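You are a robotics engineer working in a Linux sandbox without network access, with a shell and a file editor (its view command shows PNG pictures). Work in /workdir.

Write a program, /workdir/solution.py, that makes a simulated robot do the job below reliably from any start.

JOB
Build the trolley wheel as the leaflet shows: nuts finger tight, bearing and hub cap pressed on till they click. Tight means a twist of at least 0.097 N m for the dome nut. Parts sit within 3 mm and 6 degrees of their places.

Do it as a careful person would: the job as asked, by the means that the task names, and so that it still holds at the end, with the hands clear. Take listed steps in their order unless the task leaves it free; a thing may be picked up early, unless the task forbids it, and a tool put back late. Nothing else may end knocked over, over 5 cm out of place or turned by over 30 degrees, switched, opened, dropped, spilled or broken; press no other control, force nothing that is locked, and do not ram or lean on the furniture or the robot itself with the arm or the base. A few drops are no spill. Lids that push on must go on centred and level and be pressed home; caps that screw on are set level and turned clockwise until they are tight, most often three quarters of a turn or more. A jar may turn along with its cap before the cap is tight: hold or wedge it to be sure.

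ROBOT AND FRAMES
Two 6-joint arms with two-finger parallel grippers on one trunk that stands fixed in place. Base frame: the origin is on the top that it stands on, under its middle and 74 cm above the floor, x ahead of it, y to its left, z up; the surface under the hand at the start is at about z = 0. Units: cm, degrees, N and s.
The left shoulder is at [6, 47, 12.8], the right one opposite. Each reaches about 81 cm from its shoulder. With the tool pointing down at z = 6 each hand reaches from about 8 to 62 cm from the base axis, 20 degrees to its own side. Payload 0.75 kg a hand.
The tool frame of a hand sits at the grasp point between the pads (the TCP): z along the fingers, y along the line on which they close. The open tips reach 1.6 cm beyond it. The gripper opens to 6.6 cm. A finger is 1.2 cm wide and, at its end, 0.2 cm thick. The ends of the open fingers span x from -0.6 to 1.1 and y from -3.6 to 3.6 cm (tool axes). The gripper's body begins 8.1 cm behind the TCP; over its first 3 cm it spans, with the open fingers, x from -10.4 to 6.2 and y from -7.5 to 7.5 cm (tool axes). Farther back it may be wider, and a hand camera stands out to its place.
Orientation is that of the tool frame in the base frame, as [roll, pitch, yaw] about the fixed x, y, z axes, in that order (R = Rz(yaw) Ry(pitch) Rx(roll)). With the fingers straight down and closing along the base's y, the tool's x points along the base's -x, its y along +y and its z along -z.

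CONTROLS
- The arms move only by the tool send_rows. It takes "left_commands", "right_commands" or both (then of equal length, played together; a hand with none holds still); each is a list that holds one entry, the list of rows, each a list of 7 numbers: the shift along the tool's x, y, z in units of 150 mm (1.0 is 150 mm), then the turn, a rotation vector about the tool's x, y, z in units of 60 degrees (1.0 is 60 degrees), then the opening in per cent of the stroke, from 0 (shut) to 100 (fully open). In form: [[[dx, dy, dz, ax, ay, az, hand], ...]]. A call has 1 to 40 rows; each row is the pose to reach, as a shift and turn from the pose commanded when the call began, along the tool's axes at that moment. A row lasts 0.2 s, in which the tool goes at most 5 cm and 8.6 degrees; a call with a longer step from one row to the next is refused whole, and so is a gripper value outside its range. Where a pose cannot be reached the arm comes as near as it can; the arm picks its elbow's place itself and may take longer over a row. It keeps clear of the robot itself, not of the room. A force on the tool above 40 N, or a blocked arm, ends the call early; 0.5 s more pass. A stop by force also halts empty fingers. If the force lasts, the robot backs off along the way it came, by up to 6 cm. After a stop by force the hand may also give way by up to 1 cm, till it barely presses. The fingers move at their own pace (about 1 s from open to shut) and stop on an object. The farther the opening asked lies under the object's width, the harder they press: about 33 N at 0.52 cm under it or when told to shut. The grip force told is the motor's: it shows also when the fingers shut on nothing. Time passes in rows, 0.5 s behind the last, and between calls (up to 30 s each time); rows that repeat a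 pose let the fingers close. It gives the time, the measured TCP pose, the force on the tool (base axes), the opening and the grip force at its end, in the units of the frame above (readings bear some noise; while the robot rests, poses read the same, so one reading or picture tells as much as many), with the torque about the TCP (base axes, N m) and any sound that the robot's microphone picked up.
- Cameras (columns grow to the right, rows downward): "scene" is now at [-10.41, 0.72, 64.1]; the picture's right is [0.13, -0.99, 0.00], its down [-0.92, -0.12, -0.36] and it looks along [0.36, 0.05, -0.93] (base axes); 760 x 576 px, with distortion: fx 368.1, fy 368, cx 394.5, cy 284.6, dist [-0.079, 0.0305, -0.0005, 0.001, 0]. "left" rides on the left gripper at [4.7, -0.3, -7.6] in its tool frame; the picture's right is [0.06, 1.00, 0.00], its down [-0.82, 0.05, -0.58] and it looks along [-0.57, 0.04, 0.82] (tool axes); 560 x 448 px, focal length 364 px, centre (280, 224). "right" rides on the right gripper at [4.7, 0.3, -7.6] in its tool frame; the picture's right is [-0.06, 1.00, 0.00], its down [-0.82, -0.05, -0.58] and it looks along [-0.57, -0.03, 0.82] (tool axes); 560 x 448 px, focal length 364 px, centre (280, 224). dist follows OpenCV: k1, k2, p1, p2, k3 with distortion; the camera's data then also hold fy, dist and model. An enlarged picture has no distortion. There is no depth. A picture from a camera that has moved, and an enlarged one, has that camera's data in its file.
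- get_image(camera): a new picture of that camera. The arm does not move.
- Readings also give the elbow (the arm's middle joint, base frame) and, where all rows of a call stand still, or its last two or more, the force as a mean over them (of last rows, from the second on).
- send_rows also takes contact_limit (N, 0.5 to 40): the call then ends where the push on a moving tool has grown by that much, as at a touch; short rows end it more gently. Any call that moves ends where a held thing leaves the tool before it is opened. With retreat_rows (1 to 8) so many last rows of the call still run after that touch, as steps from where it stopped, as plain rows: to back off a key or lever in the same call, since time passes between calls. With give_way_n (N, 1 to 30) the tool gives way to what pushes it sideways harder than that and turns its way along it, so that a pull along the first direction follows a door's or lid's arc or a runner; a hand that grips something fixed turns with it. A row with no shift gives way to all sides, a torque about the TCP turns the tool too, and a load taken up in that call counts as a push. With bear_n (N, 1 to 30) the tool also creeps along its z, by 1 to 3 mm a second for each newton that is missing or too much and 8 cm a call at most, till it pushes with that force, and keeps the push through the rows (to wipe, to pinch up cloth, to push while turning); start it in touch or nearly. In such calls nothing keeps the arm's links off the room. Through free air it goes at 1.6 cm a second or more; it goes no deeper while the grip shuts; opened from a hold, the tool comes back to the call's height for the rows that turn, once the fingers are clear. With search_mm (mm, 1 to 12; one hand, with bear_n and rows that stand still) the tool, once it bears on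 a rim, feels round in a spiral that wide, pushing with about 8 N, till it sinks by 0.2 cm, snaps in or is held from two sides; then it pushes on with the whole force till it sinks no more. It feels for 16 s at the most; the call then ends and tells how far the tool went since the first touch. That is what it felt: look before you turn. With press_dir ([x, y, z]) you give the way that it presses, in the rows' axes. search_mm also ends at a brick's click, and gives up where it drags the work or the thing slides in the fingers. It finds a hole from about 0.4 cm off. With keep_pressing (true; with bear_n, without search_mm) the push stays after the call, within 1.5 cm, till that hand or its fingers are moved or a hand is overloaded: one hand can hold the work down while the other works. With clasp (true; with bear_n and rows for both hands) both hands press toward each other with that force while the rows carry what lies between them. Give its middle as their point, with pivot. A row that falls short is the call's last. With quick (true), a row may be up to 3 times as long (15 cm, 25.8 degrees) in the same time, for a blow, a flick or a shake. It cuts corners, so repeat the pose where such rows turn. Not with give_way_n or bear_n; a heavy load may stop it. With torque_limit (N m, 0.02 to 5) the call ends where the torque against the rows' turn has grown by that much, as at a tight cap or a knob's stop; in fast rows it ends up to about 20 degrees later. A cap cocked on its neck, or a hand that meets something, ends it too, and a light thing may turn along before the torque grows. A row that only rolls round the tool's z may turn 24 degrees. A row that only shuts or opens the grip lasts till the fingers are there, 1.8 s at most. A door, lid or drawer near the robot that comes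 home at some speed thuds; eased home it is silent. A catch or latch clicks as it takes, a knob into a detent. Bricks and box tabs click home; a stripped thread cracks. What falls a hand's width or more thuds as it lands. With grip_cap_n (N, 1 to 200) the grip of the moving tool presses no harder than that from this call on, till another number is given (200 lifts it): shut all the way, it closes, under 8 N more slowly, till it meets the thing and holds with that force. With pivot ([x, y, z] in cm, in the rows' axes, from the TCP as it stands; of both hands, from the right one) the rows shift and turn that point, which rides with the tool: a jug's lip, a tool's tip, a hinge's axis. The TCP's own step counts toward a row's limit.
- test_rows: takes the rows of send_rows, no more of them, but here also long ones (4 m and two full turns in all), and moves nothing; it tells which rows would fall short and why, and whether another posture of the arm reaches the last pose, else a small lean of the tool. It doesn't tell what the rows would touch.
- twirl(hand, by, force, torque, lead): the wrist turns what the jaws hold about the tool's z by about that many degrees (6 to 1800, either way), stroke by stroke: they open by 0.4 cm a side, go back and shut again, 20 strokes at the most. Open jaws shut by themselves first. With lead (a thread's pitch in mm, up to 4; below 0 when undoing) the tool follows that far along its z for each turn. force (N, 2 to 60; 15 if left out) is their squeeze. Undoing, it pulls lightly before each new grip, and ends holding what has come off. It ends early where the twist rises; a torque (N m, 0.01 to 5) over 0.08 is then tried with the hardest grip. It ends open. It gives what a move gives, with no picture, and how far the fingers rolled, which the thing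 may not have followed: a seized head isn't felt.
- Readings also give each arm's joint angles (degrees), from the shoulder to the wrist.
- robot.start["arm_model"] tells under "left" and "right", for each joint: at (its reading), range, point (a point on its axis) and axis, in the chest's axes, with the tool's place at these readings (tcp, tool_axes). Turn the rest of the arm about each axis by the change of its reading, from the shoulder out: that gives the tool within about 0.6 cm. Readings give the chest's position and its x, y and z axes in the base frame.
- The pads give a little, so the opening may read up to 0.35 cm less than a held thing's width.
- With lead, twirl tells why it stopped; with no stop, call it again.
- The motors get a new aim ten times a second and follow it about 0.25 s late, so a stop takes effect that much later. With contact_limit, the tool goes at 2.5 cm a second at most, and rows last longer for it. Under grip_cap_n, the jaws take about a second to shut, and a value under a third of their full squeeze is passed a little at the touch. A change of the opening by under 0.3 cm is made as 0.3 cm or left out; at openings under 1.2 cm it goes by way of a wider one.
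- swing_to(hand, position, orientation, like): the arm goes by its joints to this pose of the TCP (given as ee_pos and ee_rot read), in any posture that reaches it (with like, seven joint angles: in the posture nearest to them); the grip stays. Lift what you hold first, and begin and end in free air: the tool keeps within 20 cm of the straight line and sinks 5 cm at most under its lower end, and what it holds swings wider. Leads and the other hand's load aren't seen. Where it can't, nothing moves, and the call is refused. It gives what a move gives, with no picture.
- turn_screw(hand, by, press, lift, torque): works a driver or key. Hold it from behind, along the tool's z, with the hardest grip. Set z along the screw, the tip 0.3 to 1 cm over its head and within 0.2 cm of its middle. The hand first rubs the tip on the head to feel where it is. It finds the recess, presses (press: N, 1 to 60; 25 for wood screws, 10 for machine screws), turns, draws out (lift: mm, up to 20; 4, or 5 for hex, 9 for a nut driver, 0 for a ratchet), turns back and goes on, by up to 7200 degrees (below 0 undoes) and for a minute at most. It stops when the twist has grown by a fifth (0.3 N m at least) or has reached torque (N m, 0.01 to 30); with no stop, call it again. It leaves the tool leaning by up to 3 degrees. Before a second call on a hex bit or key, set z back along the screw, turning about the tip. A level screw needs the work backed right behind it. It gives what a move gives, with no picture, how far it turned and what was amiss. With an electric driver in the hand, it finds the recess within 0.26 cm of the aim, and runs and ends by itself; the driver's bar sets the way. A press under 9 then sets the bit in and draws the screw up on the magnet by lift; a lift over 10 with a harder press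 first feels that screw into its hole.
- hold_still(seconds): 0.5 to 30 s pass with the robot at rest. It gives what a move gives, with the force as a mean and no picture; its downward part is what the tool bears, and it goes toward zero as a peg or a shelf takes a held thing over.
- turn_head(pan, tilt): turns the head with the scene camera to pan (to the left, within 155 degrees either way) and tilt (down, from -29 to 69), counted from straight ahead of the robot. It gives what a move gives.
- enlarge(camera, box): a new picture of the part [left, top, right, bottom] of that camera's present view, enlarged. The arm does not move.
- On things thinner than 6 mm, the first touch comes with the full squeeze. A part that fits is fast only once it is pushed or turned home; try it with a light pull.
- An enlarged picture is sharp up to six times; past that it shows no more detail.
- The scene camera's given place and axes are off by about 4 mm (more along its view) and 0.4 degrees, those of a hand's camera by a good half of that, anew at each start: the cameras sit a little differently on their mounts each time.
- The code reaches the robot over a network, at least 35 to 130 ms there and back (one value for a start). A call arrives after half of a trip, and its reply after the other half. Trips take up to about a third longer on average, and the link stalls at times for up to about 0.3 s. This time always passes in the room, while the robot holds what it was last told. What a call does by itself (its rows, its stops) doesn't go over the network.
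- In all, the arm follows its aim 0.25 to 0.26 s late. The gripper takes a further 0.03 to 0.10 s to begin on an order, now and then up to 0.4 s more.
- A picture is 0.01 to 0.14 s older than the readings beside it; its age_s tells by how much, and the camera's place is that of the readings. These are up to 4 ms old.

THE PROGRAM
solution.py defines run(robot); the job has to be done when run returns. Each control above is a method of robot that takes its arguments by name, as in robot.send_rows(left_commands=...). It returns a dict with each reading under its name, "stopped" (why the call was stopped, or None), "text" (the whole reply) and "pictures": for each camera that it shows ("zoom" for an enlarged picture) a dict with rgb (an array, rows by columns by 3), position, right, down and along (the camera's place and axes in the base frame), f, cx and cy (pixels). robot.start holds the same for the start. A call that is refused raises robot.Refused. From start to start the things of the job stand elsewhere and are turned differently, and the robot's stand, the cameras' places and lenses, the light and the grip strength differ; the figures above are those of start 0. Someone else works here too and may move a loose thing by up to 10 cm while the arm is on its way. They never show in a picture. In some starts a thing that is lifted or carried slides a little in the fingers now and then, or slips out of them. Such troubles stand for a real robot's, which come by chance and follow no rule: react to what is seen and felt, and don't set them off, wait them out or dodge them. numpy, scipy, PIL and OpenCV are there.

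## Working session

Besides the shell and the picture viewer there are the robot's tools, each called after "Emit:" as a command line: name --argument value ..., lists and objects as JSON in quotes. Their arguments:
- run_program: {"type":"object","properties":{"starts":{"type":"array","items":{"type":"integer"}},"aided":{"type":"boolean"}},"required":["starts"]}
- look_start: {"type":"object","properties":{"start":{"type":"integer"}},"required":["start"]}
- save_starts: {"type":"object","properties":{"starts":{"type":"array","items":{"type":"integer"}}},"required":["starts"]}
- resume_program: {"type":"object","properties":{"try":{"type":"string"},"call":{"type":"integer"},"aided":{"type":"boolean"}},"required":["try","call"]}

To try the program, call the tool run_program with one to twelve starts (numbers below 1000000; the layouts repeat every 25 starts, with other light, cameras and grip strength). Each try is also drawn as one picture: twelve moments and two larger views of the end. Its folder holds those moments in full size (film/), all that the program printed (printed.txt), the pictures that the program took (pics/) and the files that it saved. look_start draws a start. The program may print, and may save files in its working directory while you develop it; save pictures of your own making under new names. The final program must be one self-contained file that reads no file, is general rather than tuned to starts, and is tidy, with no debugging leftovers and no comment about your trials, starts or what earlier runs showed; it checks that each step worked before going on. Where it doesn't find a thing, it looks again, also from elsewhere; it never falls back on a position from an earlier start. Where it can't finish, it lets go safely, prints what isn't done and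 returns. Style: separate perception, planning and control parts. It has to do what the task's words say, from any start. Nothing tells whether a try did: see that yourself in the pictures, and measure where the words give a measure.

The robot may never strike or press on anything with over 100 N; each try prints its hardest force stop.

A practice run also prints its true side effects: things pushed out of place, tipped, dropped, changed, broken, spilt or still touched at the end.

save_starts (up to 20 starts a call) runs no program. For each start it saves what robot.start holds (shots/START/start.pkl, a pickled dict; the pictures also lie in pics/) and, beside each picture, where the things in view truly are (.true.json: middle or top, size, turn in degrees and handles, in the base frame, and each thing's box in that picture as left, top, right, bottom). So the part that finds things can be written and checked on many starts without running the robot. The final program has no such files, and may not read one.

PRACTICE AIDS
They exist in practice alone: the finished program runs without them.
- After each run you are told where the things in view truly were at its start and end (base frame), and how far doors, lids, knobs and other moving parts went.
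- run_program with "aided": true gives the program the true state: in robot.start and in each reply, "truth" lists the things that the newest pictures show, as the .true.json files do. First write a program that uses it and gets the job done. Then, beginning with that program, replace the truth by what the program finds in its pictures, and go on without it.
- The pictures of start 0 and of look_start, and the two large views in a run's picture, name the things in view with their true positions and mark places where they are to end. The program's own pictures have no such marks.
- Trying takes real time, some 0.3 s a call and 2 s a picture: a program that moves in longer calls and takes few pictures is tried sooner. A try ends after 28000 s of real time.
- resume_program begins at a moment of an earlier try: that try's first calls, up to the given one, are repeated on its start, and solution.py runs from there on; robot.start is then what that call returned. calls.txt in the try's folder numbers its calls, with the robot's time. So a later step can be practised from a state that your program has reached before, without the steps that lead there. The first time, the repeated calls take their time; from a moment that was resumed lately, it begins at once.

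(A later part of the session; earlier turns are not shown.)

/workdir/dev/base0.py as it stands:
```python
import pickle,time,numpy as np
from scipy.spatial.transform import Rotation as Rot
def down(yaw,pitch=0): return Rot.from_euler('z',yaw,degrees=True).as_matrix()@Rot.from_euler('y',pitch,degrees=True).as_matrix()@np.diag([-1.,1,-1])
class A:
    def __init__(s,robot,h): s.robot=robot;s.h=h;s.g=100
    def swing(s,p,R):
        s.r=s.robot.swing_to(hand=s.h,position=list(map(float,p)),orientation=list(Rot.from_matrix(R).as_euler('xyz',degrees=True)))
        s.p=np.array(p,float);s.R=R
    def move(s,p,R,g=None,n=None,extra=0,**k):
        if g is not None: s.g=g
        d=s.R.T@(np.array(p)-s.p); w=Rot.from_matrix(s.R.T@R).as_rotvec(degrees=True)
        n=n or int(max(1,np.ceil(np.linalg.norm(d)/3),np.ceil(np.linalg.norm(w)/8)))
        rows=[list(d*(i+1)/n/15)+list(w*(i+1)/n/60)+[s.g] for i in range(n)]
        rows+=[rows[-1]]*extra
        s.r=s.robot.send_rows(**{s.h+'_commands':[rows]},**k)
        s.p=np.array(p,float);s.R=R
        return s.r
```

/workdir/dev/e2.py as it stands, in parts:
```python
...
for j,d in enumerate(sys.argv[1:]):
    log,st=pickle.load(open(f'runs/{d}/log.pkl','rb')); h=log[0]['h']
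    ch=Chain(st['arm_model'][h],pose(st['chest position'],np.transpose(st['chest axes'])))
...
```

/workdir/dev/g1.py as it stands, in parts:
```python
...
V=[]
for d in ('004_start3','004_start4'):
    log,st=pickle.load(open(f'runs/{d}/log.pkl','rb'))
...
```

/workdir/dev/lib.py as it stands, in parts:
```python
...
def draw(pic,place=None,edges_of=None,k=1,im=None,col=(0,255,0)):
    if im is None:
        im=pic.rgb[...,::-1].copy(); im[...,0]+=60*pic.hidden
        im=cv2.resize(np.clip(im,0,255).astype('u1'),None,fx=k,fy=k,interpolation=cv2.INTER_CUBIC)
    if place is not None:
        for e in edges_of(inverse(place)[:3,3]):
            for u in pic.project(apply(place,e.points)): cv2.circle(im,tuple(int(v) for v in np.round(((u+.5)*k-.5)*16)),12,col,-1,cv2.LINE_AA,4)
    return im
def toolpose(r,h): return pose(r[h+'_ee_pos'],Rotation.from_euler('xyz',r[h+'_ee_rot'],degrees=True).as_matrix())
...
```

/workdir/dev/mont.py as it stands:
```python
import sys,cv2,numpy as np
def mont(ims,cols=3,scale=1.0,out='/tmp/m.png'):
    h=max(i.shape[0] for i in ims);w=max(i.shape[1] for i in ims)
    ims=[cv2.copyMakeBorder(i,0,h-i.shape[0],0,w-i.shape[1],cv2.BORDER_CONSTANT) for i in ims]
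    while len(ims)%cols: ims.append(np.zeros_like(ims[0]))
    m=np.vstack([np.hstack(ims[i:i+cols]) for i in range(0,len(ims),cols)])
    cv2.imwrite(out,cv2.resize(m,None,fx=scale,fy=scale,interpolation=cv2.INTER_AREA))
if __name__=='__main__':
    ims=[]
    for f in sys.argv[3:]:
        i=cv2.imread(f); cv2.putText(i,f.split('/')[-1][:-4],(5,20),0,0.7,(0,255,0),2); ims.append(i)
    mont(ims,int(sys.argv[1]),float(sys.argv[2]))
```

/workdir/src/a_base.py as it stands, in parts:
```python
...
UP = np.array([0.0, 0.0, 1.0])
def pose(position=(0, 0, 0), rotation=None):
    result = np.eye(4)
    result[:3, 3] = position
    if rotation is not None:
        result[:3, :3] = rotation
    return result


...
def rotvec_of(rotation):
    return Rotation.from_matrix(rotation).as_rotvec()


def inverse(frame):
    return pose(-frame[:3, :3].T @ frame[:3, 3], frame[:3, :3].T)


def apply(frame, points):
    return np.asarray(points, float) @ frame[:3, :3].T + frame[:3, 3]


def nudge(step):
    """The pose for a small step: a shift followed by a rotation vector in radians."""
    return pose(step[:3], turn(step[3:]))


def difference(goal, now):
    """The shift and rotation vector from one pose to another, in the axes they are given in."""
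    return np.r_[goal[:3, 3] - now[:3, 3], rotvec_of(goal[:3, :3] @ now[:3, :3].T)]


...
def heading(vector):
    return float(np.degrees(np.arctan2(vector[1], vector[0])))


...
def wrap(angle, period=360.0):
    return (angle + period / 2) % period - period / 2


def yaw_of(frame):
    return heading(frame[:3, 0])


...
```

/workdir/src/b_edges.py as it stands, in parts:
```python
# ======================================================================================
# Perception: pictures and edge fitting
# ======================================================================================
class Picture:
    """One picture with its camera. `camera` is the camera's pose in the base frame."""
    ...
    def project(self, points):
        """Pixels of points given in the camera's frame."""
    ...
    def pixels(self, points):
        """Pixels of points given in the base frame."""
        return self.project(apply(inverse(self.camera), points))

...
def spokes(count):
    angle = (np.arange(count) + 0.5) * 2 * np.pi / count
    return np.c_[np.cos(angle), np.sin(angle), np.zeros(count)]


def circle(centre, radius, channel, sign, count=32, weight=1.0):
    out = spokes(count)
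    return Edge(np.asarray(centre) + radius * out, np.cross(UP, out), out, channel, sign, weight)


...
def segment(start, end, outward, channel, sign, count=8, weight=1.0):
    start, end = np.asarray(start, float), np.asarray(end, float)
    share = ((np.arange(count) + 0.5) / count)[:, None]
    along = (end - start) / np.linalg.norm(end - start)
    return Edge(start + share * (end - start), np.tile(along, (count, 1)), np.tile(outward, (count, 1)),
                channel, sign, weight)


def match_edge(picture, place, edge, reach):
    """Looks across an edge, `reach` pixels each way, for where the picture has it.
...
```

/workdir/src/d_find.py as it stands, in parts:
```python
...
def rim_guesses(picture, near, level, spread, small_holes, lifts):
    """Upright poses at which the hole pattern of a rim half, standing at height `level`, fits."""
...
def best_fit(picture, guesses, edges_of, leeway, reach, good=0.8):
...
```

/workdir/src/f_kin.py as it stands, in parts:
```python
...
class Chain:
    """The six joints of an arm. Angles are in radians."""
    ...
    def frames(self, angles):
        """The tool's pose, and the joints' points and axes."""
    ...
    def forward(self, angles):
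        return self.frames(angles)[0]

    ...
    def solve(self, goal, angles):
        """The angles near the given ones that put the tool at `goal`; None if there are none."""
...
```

View /tmp/m.png

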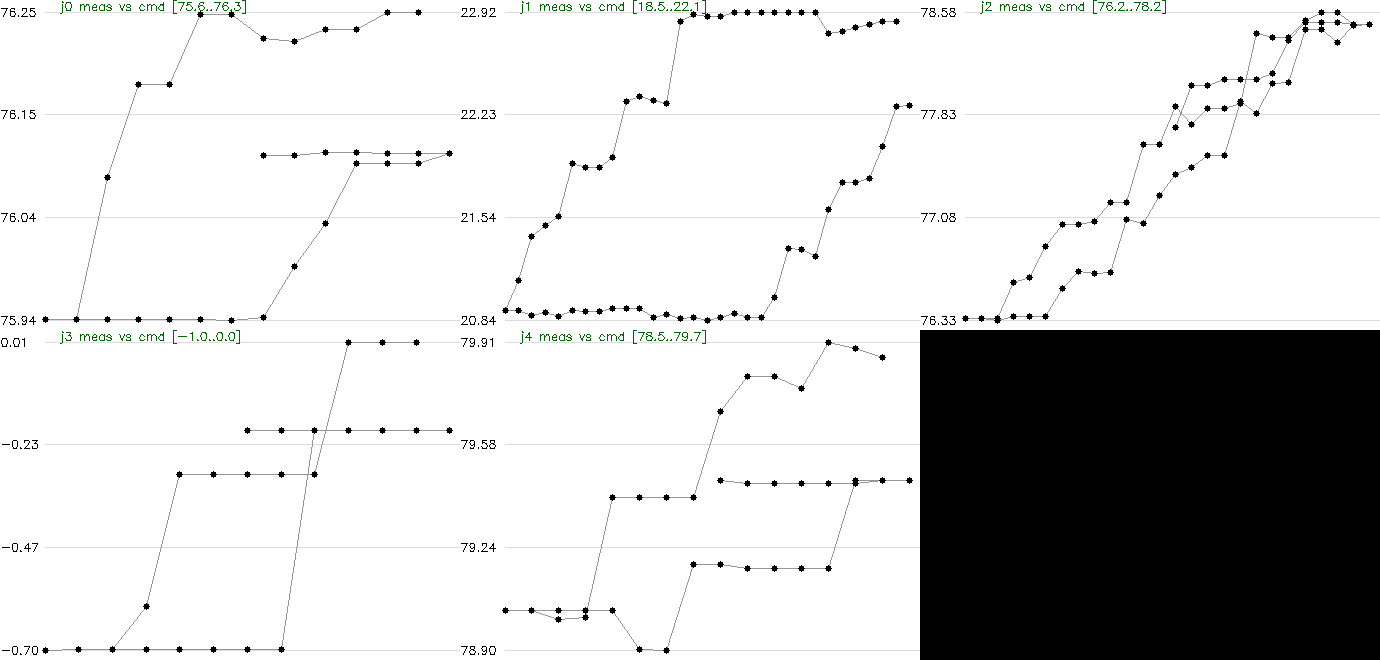

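```bash
cd /workdir
cat src/a_base.py src/f_kin.py dev/base0.py > solution.py; cat >> solution.py <<'EOF'
def run(robot):
    st=robot.start; h='right'; log=[]; rng=np.random.default_rng(0)
    ch=Chain(st['arm_model'][h],pose(st['chest position'],np.transpose(st['chest axes'])))
    a=A(robot,h); a.swing([17,-2,22],down(76))
    for P,y in (([17,-2,12],76),([14,-24,10],70)):
      a.move(P,down(y)); R=down(y)
      for name,off,n,ex in (('v2 n1',[0,0,-2],1,2),('v2 n4',[0,0,-2],4,2),('v2 n8',[0,0,-2],8,1),('d n1',[.7,.6,-2],1,2),('d n4',[.7,.6,-2],4,2),('d n8',[.7,.6,-2],8,1)):
        for i in range(7):
            p=np.array(P)+rng.uniform(-.3,.3,3)
            a.move(p+R@off+[0,0,2],R,n=2); a.move(p+R@off,R,n=2) ; a.move(p,R,n=n,extra=ex)
            log.append((str(P)+name,pose(p,R),a.r))
    pickle.dump((log,st),open('log.pkl','wb'))
EOF
cat > dev/e4.py <<'EOF'
from lib import *
log,st=pickle.load(open(f'runs/{sys.argv[1]}/log.pkl','rb')); h='right'
ch=Chain(st['arm_model'][h],pose(st['chest position'],np.transpose(st['chest axes'])))
for n in dict.fromkeys(l[0] for l in log):
    E=[];Q=[]
    for k,C,r in log:
        if k==n:
            E.append(difference(toolpose(r,h),C)[:3]@C[:3,:3]); q=np.radians(r[h+'_joint angles'])[ch.used]; Q.append(np.degrees(ch.solve(C,q)-ch.solve(toolpose(r,h),q)))
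    print(n,np.mean(E,0),np.std(E,0),np.mean(Q,0)[:5],np.std(Q,0)[:5])
EOF
```

```text
(no output)
```

Emit:
run_program --starts '[2]' --aided true

```text
start 2: the program ran to its end; ended at 319 s after 255 calls; force stops 0; side effects: none; picture: runs/007_start2/film.png
truly, at the start (base frame, cm): studded rim half middle [19.0, -0.1, 3.0], turned -24.0 degrees; trolley tyre middle [22.9, 27.3, 2.5], turned -119.0 degrees; outer rim half middle [25.8, -22.7, 2.0], turned -44.0 degrees; spacer tube middle [34.9, -36.5, 3.4], turned -58.0 degrees; dome nut middle [6.6, -20.7, 0.9], turned -61.0 degrees; dome nut middle [0.1, -19.3, 0.9], turned -58.0 degrees; dome nut middle [7.4, -15.0, 0.9], turned -110.0 degrees; dome nut middle [2.5, -32.2, 0.9], turned -90.0 degrees; wheel bearing middle [2.4, -9.7, 0.4], turned -87.0 degrees; hub cap middle [13.1, -28.6, 0.7], turned -87.0 degrees; peg block middle [34.9, -36.5, 1.2], turned -58.0 degrees
truly, at the end (base frame, cm): studded rim half middle [19.0, -0.1, 3.0], turned -24.0 degrees; trolley tyre middle [22.9, 27.3, 2.5], turned -119.0 degrees; outer rim half middle [25.8, -22.7, 2.0], turned -44.0 degrees; spacer tube middle [34.9, -36.5, 3.4], turned -58.0 degrees; dome nut middle [6.6, -20.7, 0.9], turned -61.0 degrees; dome nut middle [0.1, -19.3, 0.9], turned -58.0 degrees; dome nut middle [7.4, -15.0, 0.9], turned -110.0 degrees; dome nut middle [2.5, -32.2, 0.9], turned -90.0 degrees; wheel bearing middle [2.4, -9.7, 0.4], turned -87.0 degrees; hub cap middle [13.1, -28.6, 0.7], turned -87.0 degrees; peg block middle [34.9, -36.5, 1.2], turned -58.0 degrees
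```

```bash
cd /workdir; python3 dev/e4.py $(ls runs | tail -1)
```

```text
[17, -2, 12]v2 n1 [-0.    0.12  0.26] [0.1  0.06 0.17] [-0.15 -0.43  0.16 -0.   -0.18] [0.08 0.28 0.29 0.   0.1 ]
[17, -2, 12]v2 n4 [ 0.07 -0.    0.41] [0.05 0.06 0.1 ] [ 0.01 -0.44 -0.11 -0.02 -0.04] [0.08 0.16 0.2  0.03 0.14]
[17, -2, 12]v2 n8 [0.07 0.05 0.54] [0.06 0.07 0.19] [-0.06 -0.65 -0.05 -0.   -0.11] [0.09 0.29 0.16 0.   0.07]
[17, -2, 12]d n1 [0.09 0.11 0.09] [0.06 0.06 0.08] [-0.14 -0.06 -0.08 -0.   -0.14] [0.07 0.14 0.15 0.   0.13]
[17, -2, 12]d n4 [0.07 0.19 0.17] [0.03 0.06 0.04] [-0.23 -0.17 -0.05 -0.   -0.13] [0.08 0.12 0.14 0.   0.13]
[17, -2, 12]d n8 [0.09 0.18 0.15] [0.04 0.06 0.04] [-0.22 -0.1  -0.14 -0.   -0.06] [0.08 0.1  0.15 0.   0.1 ]
[14, -24, 10]v2 n1 [ 0.07 -0.01 -0.06] [0.1  0.07 0.05] [ 0.03  0.12  0.01 -0.   -0.25] [0.17 0.2  0.17 0.   0.13]
[14, -24, 10]v2 n4 [ 0.02  0.01 -0.09] [0.06 0.04 0.05] [-0.03  0.1   0.1  -0.   -0.23] [0.09 0.09 0.12 0.   0.12]
[14, -24, 10]v2 n8 [ 0.04  0.02 -0.11] [0.05 0.04 0.08] [-0.04  0.15  0.1  -0.   -0.32] [0.09 0.17 0.12 0.   0.17]
[14, -24, 10]d n1 [ 0.01  0.14 -0.19] [0.09 0.08 0.1 ] [-0.33  0.17  0.25 -0.   -0.45] [0.19 0.25 0.08 0.   0.24]
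[14, -24, 10]d n4 [ 0.09  0.09 -0.11] [0.06 0.07 0.05] [-0.22  0.23  0.03 -0.   -0.32] [0.16 0.11 0.12 0.   0.11]
[14, -24, 10]d n8 [ 0.02  0.09 -0.11] [0.05 0.07 0.06] [-0.2   0.1   0.13 -0.   -0.29] [0.15 0.11 0.1  0.   0.12]
```

```bash
cd /workdir; cat > dev/e5.py <<'EOF'
from lib import *
from scipy.optimize import least_squares
import os
MOUNT={'right':pose([4.715,0.3,-7.585],np.array([[-0.0592,-0.8163,-0.5746],[0.9982,-0.0477,-0.035],[0.0012,-0.5757,0.8177]]))}
MOUNT['left']=np.diag([1,-1,1,1.])@MOUNT['right']@np.diag([-1,1,1,1.])
for h in MOUNT: MOUNT[h][:3,:3]=Rotation.from_matrix(MOUNT[h][:3,:3]).as_matrix()
if not os.path.exists('/tmp/obs.pkl'):
  obs={}
  for d in ('004_start3','004_start4','005_start2','005_start1'):
    log,st=pickle.load(open(f'runs/{d}/log.pkl','rb'))
    for i,e in enumerate(log):
        if e['pic'] is None or e['pic']['f']>400: continue
        name=e.get('name') or ('outer rim half' if e['tag']=='outer' else 'studded rim half')
        if 'rim' not in name or e.get('tag','').startswith('ax'): continue
        if d=='004_start4' and name[0]=='s' and i>12: continue
        t=[t for t in st['truth'] if t['name']==name][0]
        p=Picture(e['pic']); ed=outer_edges if name[0]=='o' else studded_edges
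        f=best_fit(p,rim_guesses(p,t['centre'],0,4,name[0]=='o',(-1,0,1))[:4],ed,(1,1,2,6,6,6),0.4)
        if f.share>.75: obs.setdefault((d,e['h']),(st,[]))[1].append((name,t,p.camera,f.place,e['r'],f.share))
  pickle.dump(obs,open('/tmp/obs.pkl','wb'))
obs=pickle.load(open('/tmp/obs.pkl','rb'))
for (d,h),(st,L) in obs.items():
    ch=Chain(st['arm_model'][h],pose(st['chest position'],np.transpose(st['chest axes'])))
    Q=[ch.solve(c@inverse(MOUNT[h]),np.radians(r[h+'_joint angles'])[ch.used]) for _,_,c,_,r,_ in L]
    names=sorted({l[0] for l in L})
    def res(x,show=False):
        R=[]
        for q,(n,t,c,pl,r,sh) in zip(Q,L):
            T,P,A=ch.frames(q); lev=np.cross(T[:3,3]*.5+P[4]*.5-P,-UP); tau=(lev*A).sum(1)/50
            O=ch.forward(q+np.radians(x[:6]+np.r_[0,x[12:14],0,x[14],0]*tau))@MOUNT[h]@nudge(np.r_[x[6:9],np.radians(x[9:12])])@pl
            o=x[15+3*names.index(n):][:3]
            R.append(np.r_[O[:3,3]-[t['centre'][0]+o[0],t['centre'][1]+o[1],0],np.degrees(O[:2,2]),wrap(yaw_of(O)-t['yaw']-o[2],90)])
        R=np.array(R)
        if show: return R
        return np.r_[(R/[.03,.03,.04,.15,.15,.1]).ravel(),x[:6]/3,x[6:9]/.25,x[9:12]/.4,x[12:15]/1.5,(x[15:].reshape(-1,3)/[.03,.03,.3]).ravel()]
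    s=least_squares(res,np.zeros(15+3*len(names))); R=res(s.x,True)
    print(d,h,len(L),'dq',s.x[:6],'mount',s.x[6:12],'sag',s.x[12:15],'obj',s.x[15:],'\n    rms',R.std(0),'max',np.abs(R).max(0))
EOF
python3 dev/e5.py
```

```text
004_start3 right 11 dq [-0.24  0.51 -0.42 -1.32  1.93 -0.77] mount [ 0.02 -0.    0.32 -0.14  0.26  0.16] sag [-0.57  0.12  0.44] obj [-0.1  -0.06 -0.75  0.03  0.04 -0.31] 
    rms [0.03 0.03 0.04 0.11 0.22 0.12] max [0.07 0.06 0.07 0.27 0.39 0.34]
004_start3 left 4 dq [ 1.   -1.23  0.26 -0.93 -1.63 -1.48] mount [ 0.03  0.12  0.09  0.29 -0.15 -0.08] sag [ 0.64 -0.07  0.88] obj [ 0.   -0.01 -0.12] 
    rms [0.01 0.01 0.02 0.08 0.21 0.07] max [0.02 0.01 0.03 0.11 0.33 0.11]
004_start4 left 6 dq [ 0.18  0.13  1.36  2.51 -1.65 -0.66] mount [ 0.06  0.46 -0.3  -0.32  0.02  0.01] sag [-0.52 -1.71  1.13] obj [ 0.02 -0.05 -0.61] 
    rms [0.06 0.04 0.03 0.07 0.34 0.11] max [0.11 0.05 0.05 0.12 0.5  0.22]
005_start2 right 20 dq [ 1.48 -0.53  0.51 -2.   -1.73  0.95] mount [ 0.13  0.06  0.03  0.13 -0.03 -0.03] sag [ 0.52 -0.52 -0.25] obj [ 0.11  0.02 -0.25 -0.08 -0.1   0.33] 
    rms [0.02 0.02 0.02 0.15 0.12 0.03] max [0.05 0.05 0.08 0.46 0.36 0.1 ]
005_start1 left 20 dq [-0.28 -1.44  0.93  1.64 -1.05 -0.42] mount [ 0.11  0.1   0.64 -0.03  0.01 -0.01] sag [ 0.89 -0.48  0.14] obj [ 0.08  0.02 -0.09 -0.04 -0.02  0.08] 
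    rms [0.01 0.01 0.01 0.13 0.12 0.03] max [0.03 0.03 0.03 0.31 0.21 0.05]
```

```bash
cd /workdir; cat > dev/fing.py <<'EOF'
from lib import *
from scipy.optimize import least_squares
V=[]
for s in range(12):
    st=pickle.load(open(f'shots/{s}/start.pkl','rb'))
    for h in('left','right'):
        p=Picture(st['pictures'][h]); V.append(((s,h),p,inverse(p.camera)@toolpose(st,h),st[h+'_width']))
for d,s,h in (('004_start3',3,'right'),('004_start4',4,'left')):
    log,st=pickle.load(open(f'runs/{d}/log.pkl','rb')); M=[v[2] for v in V if v[0]==(s,h)][0]
    for e in log:
        if e['name']=='fingers' and e['r'][h+'_width']>1: V.append(((s,h),Picture(e['pic']),M,e['r'][h+'_width']))
for h in('left','right'):
    M=np.array([inverse(v[2]) for v in V[:24] if v[0][1]==h]); print(h,np.round(M.mean(0)[:3],4).tolist(),M.std(0)[:3,3])
def edges(g,w):
    E=[]
    for s in(-1,1):
        P=lambda x,y,z:np.array([x,s*(y+w/2),z])
        E+=[segment(P(g[0],g[1],1.4),P(g[2],g[3],-0.6),[1,0,0],'log',1,12),segment(P(.5,g[4],g[5]),P(-.5,g[6],g[7]),[0,-s,0],'log',1,8),segment(P(g[8],g[9],1.3),P(g[10],g[11],-3),[0,-s,0],'log',1,24)]
    return E
g=np.array([.63,.3,1.0,1.45,0,1.6,0,1.6,-.63,0,-1.5,0]); keys=list(dict.fromkeys(v[0] for v in V)); X=np.zeros((len(keys),6)); g0=g.copy()
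sg=np.array([.2,.2,.2,.004,.004,.004])
for w in (22,16,10,6,4,3,2,2):
    Ms=[]
    for k,p,M,wd in V:
        T=nudge(X[keys.index(k)])@M; ms=[]
        for e in edges(g,wd):
            pts,f,n,c=match_edge(p,T,e,w); idx=[np.abs(e.points-q).sum(1).argmin() for q in pts]; ms.append((idx,f,n,c>6))
        Ms.append(ms)
    def r1(x,g,i):
        k,p,M,wd=V[i]; T=nudge(x)@M
        r=np.concatenate([((p.project(apply(T,e.points[m[0]]))-m[1])*m[2]).sum(1)*m[3] for e,m in zip(edges(g,wd),Ms[i]) if len(m[0])])
        return r
    for it in range(4):
        n=12+6*len(keys); H=np.diag(np.r_[np.ones(12)/.5**2,np.tile(sg**-2,len(keys))]); b=H@np.r_[g-g0,X.ravel()]; al=[]
        for i,v in enumerate(V):
            j=keys.index(v[0]); r=r1(X[j],g,i); J=np.zeros((len(r),n))
            for a in range(12): J[:,a]=(r1(X[j],g+1e-4*np.eye(12)[a],i)-r)/1e-4
            for a in range(6): J[:,12+6*j+a]=(r1(X[j]+1e-5*np.eye(6)[a],g,i)-r)/1e-5
            W=1/(1+(r/(w/4))**2)/(w/3)**2; H+=J.T@(W[:,None]*J); b+=J.T@(W*r); al.append(r)
        d=-np.linalg.solve(H,b); g=g+d[:12]; X=X+d[12:].reshape(-1,6)
print(np.round(g,3).tolist(),np.median(np.abs(np.concatenate(al))))
print('cam-frame err std',X[:,:3].std(0),np.degrees(X[:,3:].std(0)),X[:,:3].mean(0))
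for k in((3,'right'),(3,'left'),(4,'left'),(2,'right'),(1,'left')):
    x=X[keys.index(k)]; m=inverse(nudge(x)); print(k,m[:3,3],np.degrees(rotvec_of(m[:3,:3])))
mont([draw(p,nudge(X[keys.index(k)])@M,lambda e:edges(g,wd)) for k,p,M,wd in (V[2],V[5],V[10],V[19],V[24],V[27])],3,.8)
EOF
python3 dev/fing.py
```

```text
left [[0.0594, -0.8167, -0.574, 4.839], [0.9982, 0.0484, 0.0345, -0.3503], [-0.0004, -0.575, 0.8182, -7.4868]] [0.01 0.02 0.01]
right [[-0.0598, -0.8168, -0.5738, 4.7058], [0.9982, -0.0489, -0.0344, 0.2669], [0.0001, -0.5749, 0.8183, -7.5714]] [0.01 0.02 0.02]
[0.94, 0.338, 1.345, 1.188, -0.059, 2.481, 0.101, 0.629, -0.171, 0.032, -1.733, 0.465] 0.07354718473887473
cam-frame err std [0.12 0.13 0.31] [0.11 0.18 0.17] [-0.05 -0.01 -0.01]
(3, 'right') [ 0.11 -0.05  0.18] [-0.05 -0.07  0.11]
(3, 'left') [-0.07  0.13 -0.2 ] [-0.01  0.19 -0.2 ]
(4, 'left') [ 0.1   0.36 -0.07] [-0.09  0.06 -0.12]
(2, 'right') [ 0.11 -0.03 -0.07] [-0.02 -0.01  0.18]
(1, 'left') [0.11 0.05 0.53] [-0.12  0.02  0.1 ]
```

View /tmp/m.png

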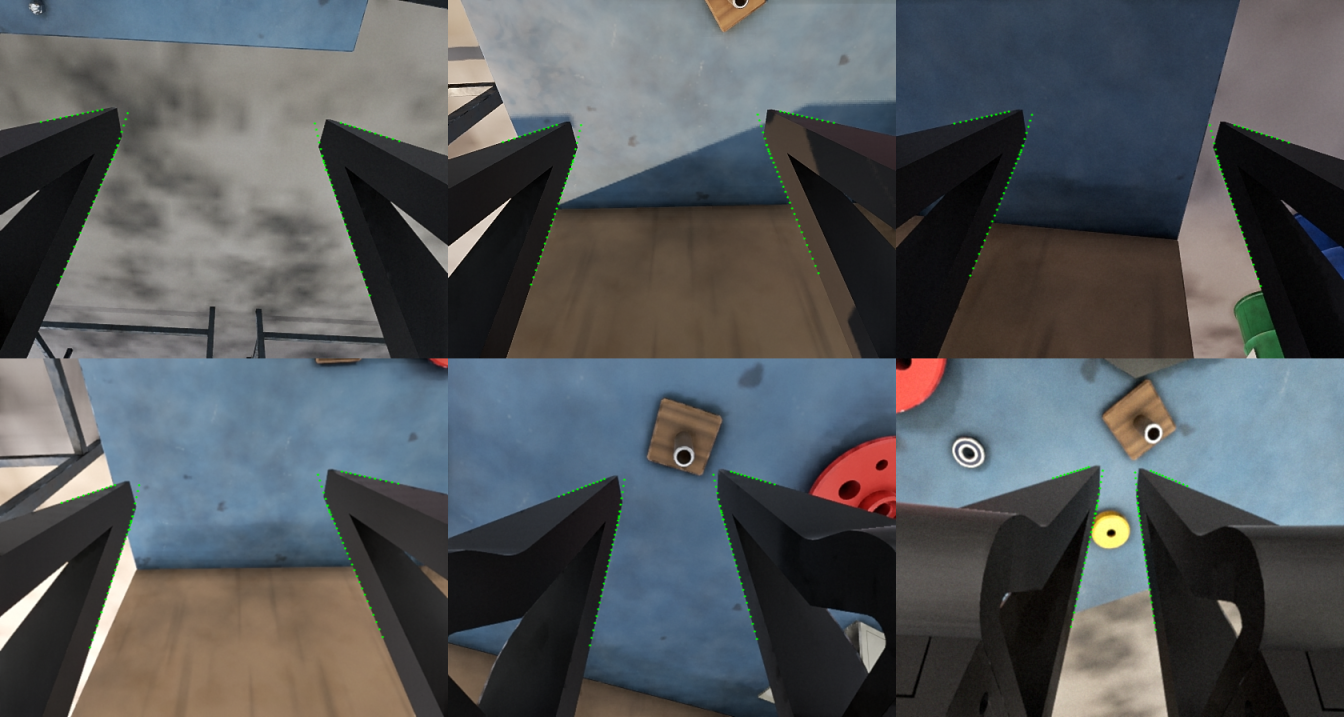

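```bash
cd /workdir; sed -i 's/segment(P(.5,g\[4\],g\[5\]),P(-.5,g\[6\],g\[7\])/segment(P(.72,g[4],g[5]),P(-.1,g[6],g[7])/; s/^g=np.array(\[.63.*\]); keys/g=np.array([.9,.3,1.3,1.19,0,1.6,0,1.6,-.3,0,-1.6,0.45]); keys/' dev/fing.py; python3 dev/fing.py | tail -7; python3 - <<'EOF'
import cv2
m=cv2.imread('/tmp/m.png'); cv2.imwrite('/tmp/m.png',cv2.resize(m[440:560,100:760],None,fx=2,fy=2,interpolation=cv2.INTER_CUBIC))
EOF
```

```text
[0.973, 0.292, 1.376, 1.149, 0.011, 1.597, 0.002, 1.557, -0.139, 0.031, -1.707, 0.466] 0.08927789861572201
cam-frame err std [0.1  0.15 0.3 ] [0.12 0.21 0.16] [-0.03 -0.   -0.  ]
(3, 'right') [ 0.12 -0.05  0.14] [-0.04 -0.1   0.11]
(3, 'left') [-0.07  0.12 -0.22] [-0.    0.21 -0.19]
(4, 'left') [ 0.09  0.34 -0.08] [ 0.08  0.13 -0.12]
(2, 'right') [ 0.11 -0.07 -0.08] [-0.12 -0.1   0.15]
(1, 'left') [0.11 0.03 0.5 ] [-0.12  0.05  0.1 ]
```

View /tmp/m.png

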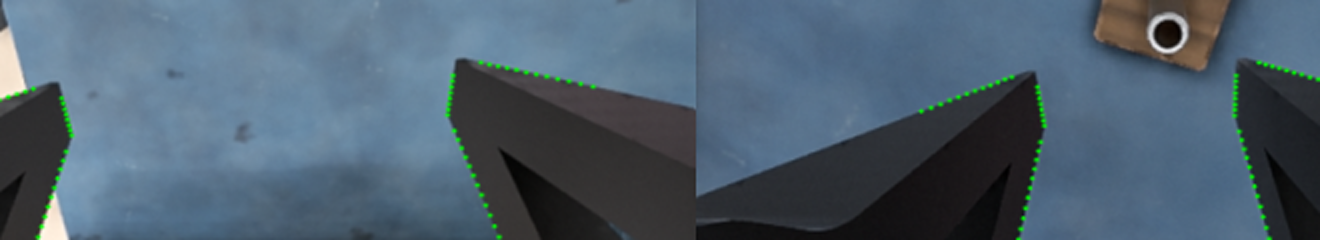

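```bash
cd /workdir; cat > /tmp/f.py <<'EOF'
import sys; sys.path.insert(0,'dev')
from lib import *
ims=[]
for s in (9,4,3):
    st=pickle.load(open(f'shots/{s}/start.pkl','rb')); p=Picture(st['pictures']['scene'])
    im=(255*(p.rgb[...,::-1]/255)**.6).astype('u1').copy()
    def pts(X,c):
        for u in p.pixels(np.array(X,float)): cv2.circle(im,(int(round(u[0])),int(round(u[1]))),1,c,-1)
    for z in (0,5): pts(spokes(30)*5.2+[0,0,z],(0,255,0))
    for z in range(10,60,10): pts(spokes(16)*2.3+[-(z-6)*.25,0,z],(0,255,255))
    for h in ('left','right'):
        T=toolpose(st,h); pts(apply(T,[[x,y,z] for x in np.linspace(-10.4,6.2,12) for y in(-7.5,7.5) for z in(-8.1,)]+[[x,y,-8.1] for y in np.linspace(-7.5,7.5,12) for x in(-10.4,6.2)]),(255,0,255))
        pts(spokes(30)*11.5+[6,47 if h=='left' else -47,0],(0,255,0))
    ims.append(im)
mont(ims[:2],2,1.15)
EOF
python3 /tmp/f.py
```

```text
(no output)
```

View /tmp/m.png

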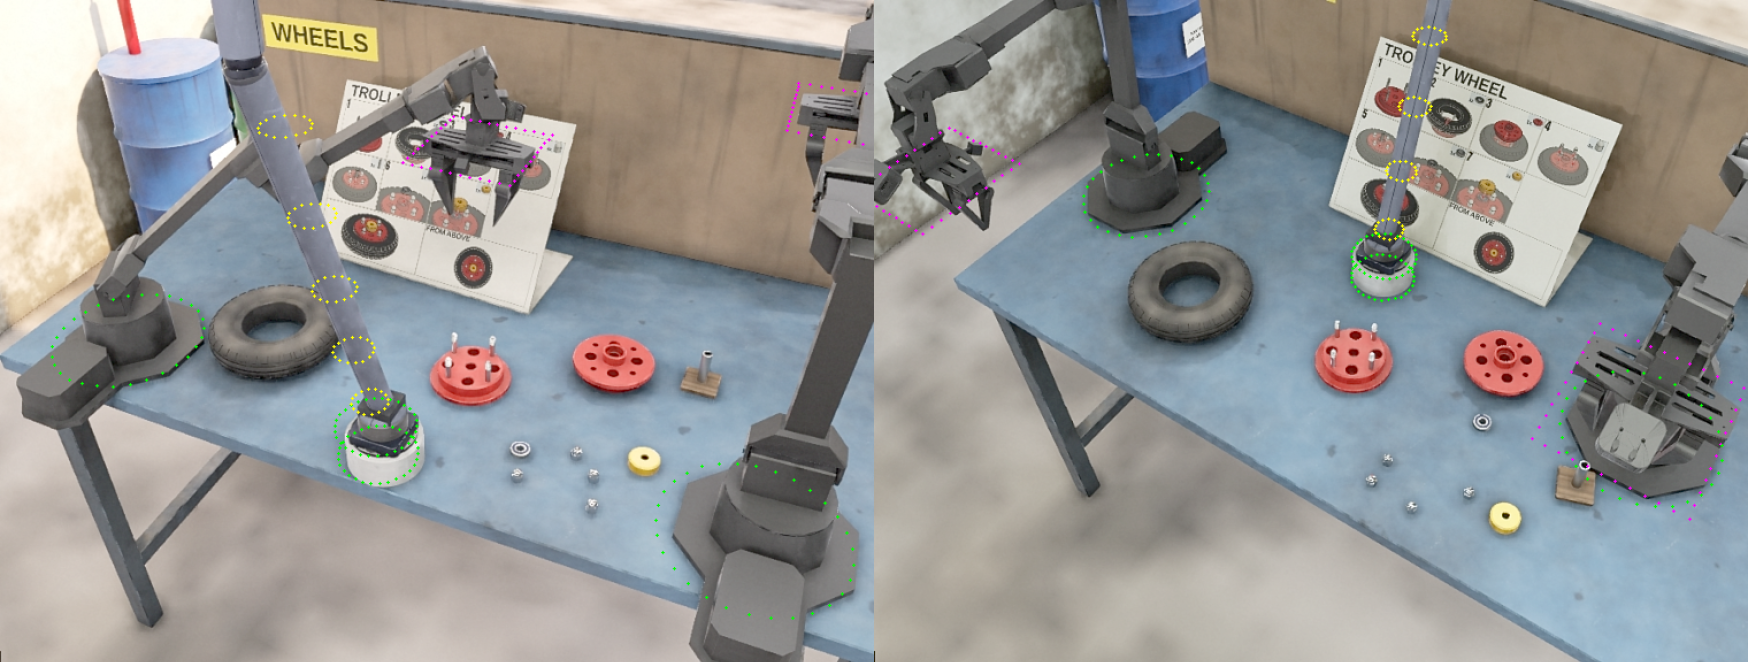

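```bash
cd /workdir; cat src/a_base.py src/f_kin.py dev/base0.py > solution.py; cat >> solution.py <<'EOF'
def run(robot):
    h='right'; f=open('out.txt','w')
    a=A(robot,h); a.swing([17,-22,20],down(76))
    first=True;seen=set()
    for P in ([3.4,-7.3,1.9],[-0.2,-8.6,1.9],[4.2,-8.8,1.9],[9.4,-8.7,1.9],[10,0,7],[9.8,-33.7,2],[11.8,-35.3,1.9],[11.8,-35.3,12],[-5,-34.6,6],[18,10,7]):
        az=heading(np.array(P)-[6,-47,0]); s=''
        for dy in range(-165,166,15):
            rows=[]
            for p,R in ((np.array([17,-22,20]),down(76+dy/2)),(np.array(P)+[0,0,10],down(az+dy)),(np.array(P),down(az+dy))):
                w=Rot.from_matrix(a.R.T@R).as_rotvec(degrees=True)
                if dy*w[2]>0 and abs(w[2])>90: w[2]-=360*np.sign(w[2])
                rows.append(list(a.R.T@(p-a.p)/15)+list(w/60)+[50])
            try:
                r=robot.test_rows(right_commands=[rows]); t=r['text']
            except robot.Refused as e: t='REF '+str(e)
            import re
            key=re.sub(r'[-0-9.]+','#',t)
            if key not in seen: seen.add(key); print('   ',P,dy,r,file=f)
            s+=f'{dy}:{list(sorted(seen,key=len)).index(key) if 0 else len(key)} '
        print(P,round(az),s,file=f)
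    f.close()
EOF
```

```text
(no output)
```

Emit:
run_program --starts '[0]' --aided true

```text
start 0: the program ran to its end; ended at 21 s after 231 calls; force stops 0; side effects: none; picture: runs/008_start0/film.png
truly, at the start (base frame, cm): studded rim half middle [14.0, -4.4, 3.0], turned -72.0 degrees; trolley tyre middle [15.8, 26.0, 2.5], turned -75.0 degrees; outer rim half middle [26.3, -23.2, 2.0], turned -21.0 degrees; spacer tube middle [20.7, -36.3, 3.4], turned -108.0 degrees; dome nut middle [5.2, -18.9, 0.9], turned -51.0 degrees; dome nut middle [3.8, -15.4, 0.9], turned -106.0 degrees; dome nut middle [3.8, -25.2, 0.9], turned -83.0 degrees; dome nut middle [12.8, -28.2, 0.9], turned -91.0 degrees; wheel bearing middle [9.8, -22.6, 0.4], turned -104.0 degrees; hub cap middle [9.8, -33.7, 0.7], turned -110.0 degrees; peg block middle [20.7, -36.3, 1.2], turned -108.0 degrees
truly, at the end (base frame, cm): studded rim half middle [14.0, -4.4, 3.0], turned -72.0 degrees; trolley tyre middle [15.8, 26.0, 2.5], turned -75.0 degrees; outer rim half middle [26.3, -23.2, 2.0], turned -21.0 degrees; spacer tube middle [20.7, -36.3, 3.4], turned -108.0 degrees; dome nut middle [5.2, -18.9, 0.9], turned -51.0 degrees; dome nut middle [3.8, -15.4, 0.9], turned -106.0 degrees; dome nut middle [3.8, -25.2, 0.9], turned -83.0 degrees; dome nut middle [12.8, -28.2, 0.9], turned -91.0 degrees; wheel bearing middle [9.8, -22.6, 0.4], turned -104.0 degrees; hub cap middle [9.8, -33.7, 0.7], turned -110.0 degrees; peg block middle [20.7, -36.3, 1.2], turned -108.0 degrees; leaflet middle [49.1, 4.0, 13.3], turned -79.0 degrees
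```

```bash
cd /workdir; cut -c1-520 runs/$(ls runs | tail -1)/out.txt
```

```text
    [3.4, -7.3, 1.9] -165 {'stopped': None, 'text': "right hand would fall short: row 3 (row 3: the arm would meet the robot's body; short by 1.2 cm and 0.0 degrees; no clear posture reaches the last pose from here; it does with the tool turned by [-5.0, 14.0, 0.0] degrees about the base axes)", 'right hand would fall short': "row 3 (row 3: the arm would meet the robot's body; short by 1.2 cm and 0.0 degrees; no clear posture reaches the last pose from here; it does with the tool turned by [-5.0, 14.0, 0.0] degrees
    [3.4, -7.3, 1.9] -135 {'stopped': None, 'text': 'every row is in reach', 'every row is in reach': '', 'truth': [{'name': 'studded rim half', 'centre': [14.0, -4.4, 3.0], 'size': [11.6, 11.6, 6.0], 'yaw': -72.0, 'tilt': 0, 'foot_top_z': [0.0, 6.0]}, {'name': 'trolley tyre', 'centre': [15.8, 26.0, 2.5], 'size': [20.0, 20.0, 5.0], 'yaw': -75.0, 'tilt': 0, 'foot_top_z': [0.0, 5.0]}, {'name': 'outer rim half', 'centre': [26.3, -23.2, 2.0], 'size': [11.6, 11.6, 4.0], 'yaw': -21.0, 'tilt': 0, 'foot_top_z': [0.0, 4.0]}
    [3.4, -7.3, 1.9] -105 {'stopped': None, 'text': "right hand would fall short: row 3 (row 3: the arm would meet the robot's body; short by 4.8 cm and 0.0 degrees; no clear posture reaches the last pose from here)", 'right hand would fall short': "row 3 (row 3: the arm would meet the robot's body; short by 4.8 cm and 0.0 degrees; no clear posture reaches the last pose from here)", 'truth': [{'name': 'studded rim half', 'centre': [14.0, -4.4, 3.0], 'size': [11.6, 11.6, 6.0], 'yaw': -72.0, 'tilt': 0, 'foot_top_z': 
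    [3.4, -7.3, 1.9] 30 {'stopped': None, 'text': "right hand would fall short: row 2, 3 (row 2: the arm would meet the robot's body; short by 2.0 cm and 3.0 degrees; no clear posture reaches the last pose from here; it does with the tool turned by [17.0, -25.0, 0.0] degrees about the base axes)", 'right hand would fall short': "row 2, 3 (row 2: the arm would meet the robot's body; short by 2.0 cm and 3.0 degrees; no clear posture reaches the last pose from here; it does with the tool turned by [17.0, -25.0, 0.0] d
[3.4, -7.3, 1.9] 94 -165:229 -150:229 -135:21 -120:229 -105:158 -90:158 -75:158 -60:158 -45:158 -30:158 -15:229 0:229 15:229 30:232 45:232 60:232 75:158 90:158 105:158 120:158 135:158 150:158 165:229 
    [-0.2, -8.6, 1.9] -90 {'stopped': None, 'text': "right hand would fall short: row 2, 3 (row 2: the arm would meet the robot's body; short by 0.6 cm and 1.0 degrees; no clear posture reaches the last pose from here)", 'right hand would fall short': "row 2, 3 (row 2: the arm would meet the robot's body; short by 0.6 cm and 1.0 degrees; no clear posture reaches the last pose from here)", 'truth': [{'name': 'studded rim half', 'centre': [14.0, -4.4, 3.0], 'size': [11.6, 11.6, 6.0], 'yaw': -72.0, 'tilt': 0, 'foot_to
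[-0.2, -8.6, 1.9] 99 -165:21 -150:229 -135:158 -120:158 -105:158 -90:161 -75:161 -60:232 -45:229 -30:229 -15:229 0:232 15:232 30:232 45:232 60:158 75:158 90:161 105:158 120:229 135:21 150:21 165:21 
    [4.2, -8.8, 1.9] 60 {'stopped': None, 'text': "right hand would fall short: row 2, 3 (row 2: the arm would meet the robot's body; short by 0.4 cm and 1.0 degrees; another posture of the arm reaches the last pose)", 'right hand would fall short': "row 2, 3 (row 2: the arm would meet the robot's body; short by 0.4 cm and 1.0 degrees; another posture of the arm reaches the last pose)", 'truth': [{'name': 'studded rim half', 'centre': [14.0, -4.4, 3.0], 'size': [11.6, 11.6, 6.0], 'yaw': -72.0, 'tilt': 0, 'foot_top_
[4.2, -8.8, 1.9] 93 -165:21 -150:21 -135:21 -120:21 -105:229 -90:229 -75:229 -60:229 -45:229 -30:229 -15:21 0:21 15:229 30:232 45:232 60:161 75:229 90:229 105:229 120:229 135:229 150:229 165:21 
[9.4, -8.7, 1.9] 85 -165:21 -150:21 -135:21 -120:21 -105:21 -90:21 -75:21 -60:21 -45:21 -30:21 -15:21 0:21 15:21 30:21 45:21 60:21 75:21 90:21 105:21 120:21 135:21 150:21 165:21 
[10, 0, 7] 85 -165:21 -150:21 -135:21 -120:21 -105:21 -90:21 -75:21 -60:21 -45:21 -30:21 -15:21 0:21 15:21 30:21 45:21 60:21 75:21 90:229 105:229 120:21 135:21 150:21 165:21 
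[9.8, -33.7, 2] 74 -165:229 -150:229 -135:229 -120:158 -105:158 -90:158 -75:158 -60:158 -45:158 -30:229 -15:229 0:21 15:229 30:229 45:229 60:158 75:158 90:158 105:158 120:158 135:229 150:229 165:229 
[11.8, -35.3, 1.9] 64 -165:229 -150:229 -135:229 -120:158 -105:158 -90:158 -75:158 -60:158 -45:158 -30:158 -15:229 0:229 15:229 30:229 45:158 60:158 75:158 90:158 105:158 120:158 135:158 150:158 165:229 
[11.8, -35.3, 12] 64 -165:21 -150:21 -135:21 -120:21 -105:21 -90:21 -75:21 -60:21 -45:21 -30:21 -15:21 0:21 15:21 30:21 45:21 60:21 75:21 90:21 105:21 120:21 135:21 150:21 165:21 
[-5, -34.6, 6] 132 -165:21 -150:21 -135:21 -120:21 -105:229 -90:21 -75:229 -60:229 -45:21 -30:21 -15:21 0:21 15:21 30:21 45:21 60:21 75:229 90:229 105:21 120:229 135:21 150:21 165:21 
    [18, 10, 7] -165 {'stopped': None, 'text': 'right hand would fall short: row 2, 3 (row 2: the arm is stretched; short by 2.9 cm and 7.0 degrees; another posture of the arm reaches the last pose)', 'right hand would fall short': 'row 2, 3 (row 2: the arm is stretched; short by 2.9 cm and 7.0 degrees; another posture of the arm reaches the last pose)', 'truth': [{'name': 'studded rim half', 'centre': [14.0, -4.4, 3.0], 'size': [11.6, 11.6, 6.0], 'yaw': -72.0, 'tilt': 0, 'foot_top_z': [0.0, 6.0]}, {'name': 'trolle
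[18, 10, 7] 78 -165:146 -150:146 -135:146 -120:146 -105:146 -90:146 -75:146 -60:146 -45:146 -30:146 -15:146 0:146 15:146 30:146 45:146 60:146 75:146 90:146 105:146 120:146 135:146 150:146 165:146 
```

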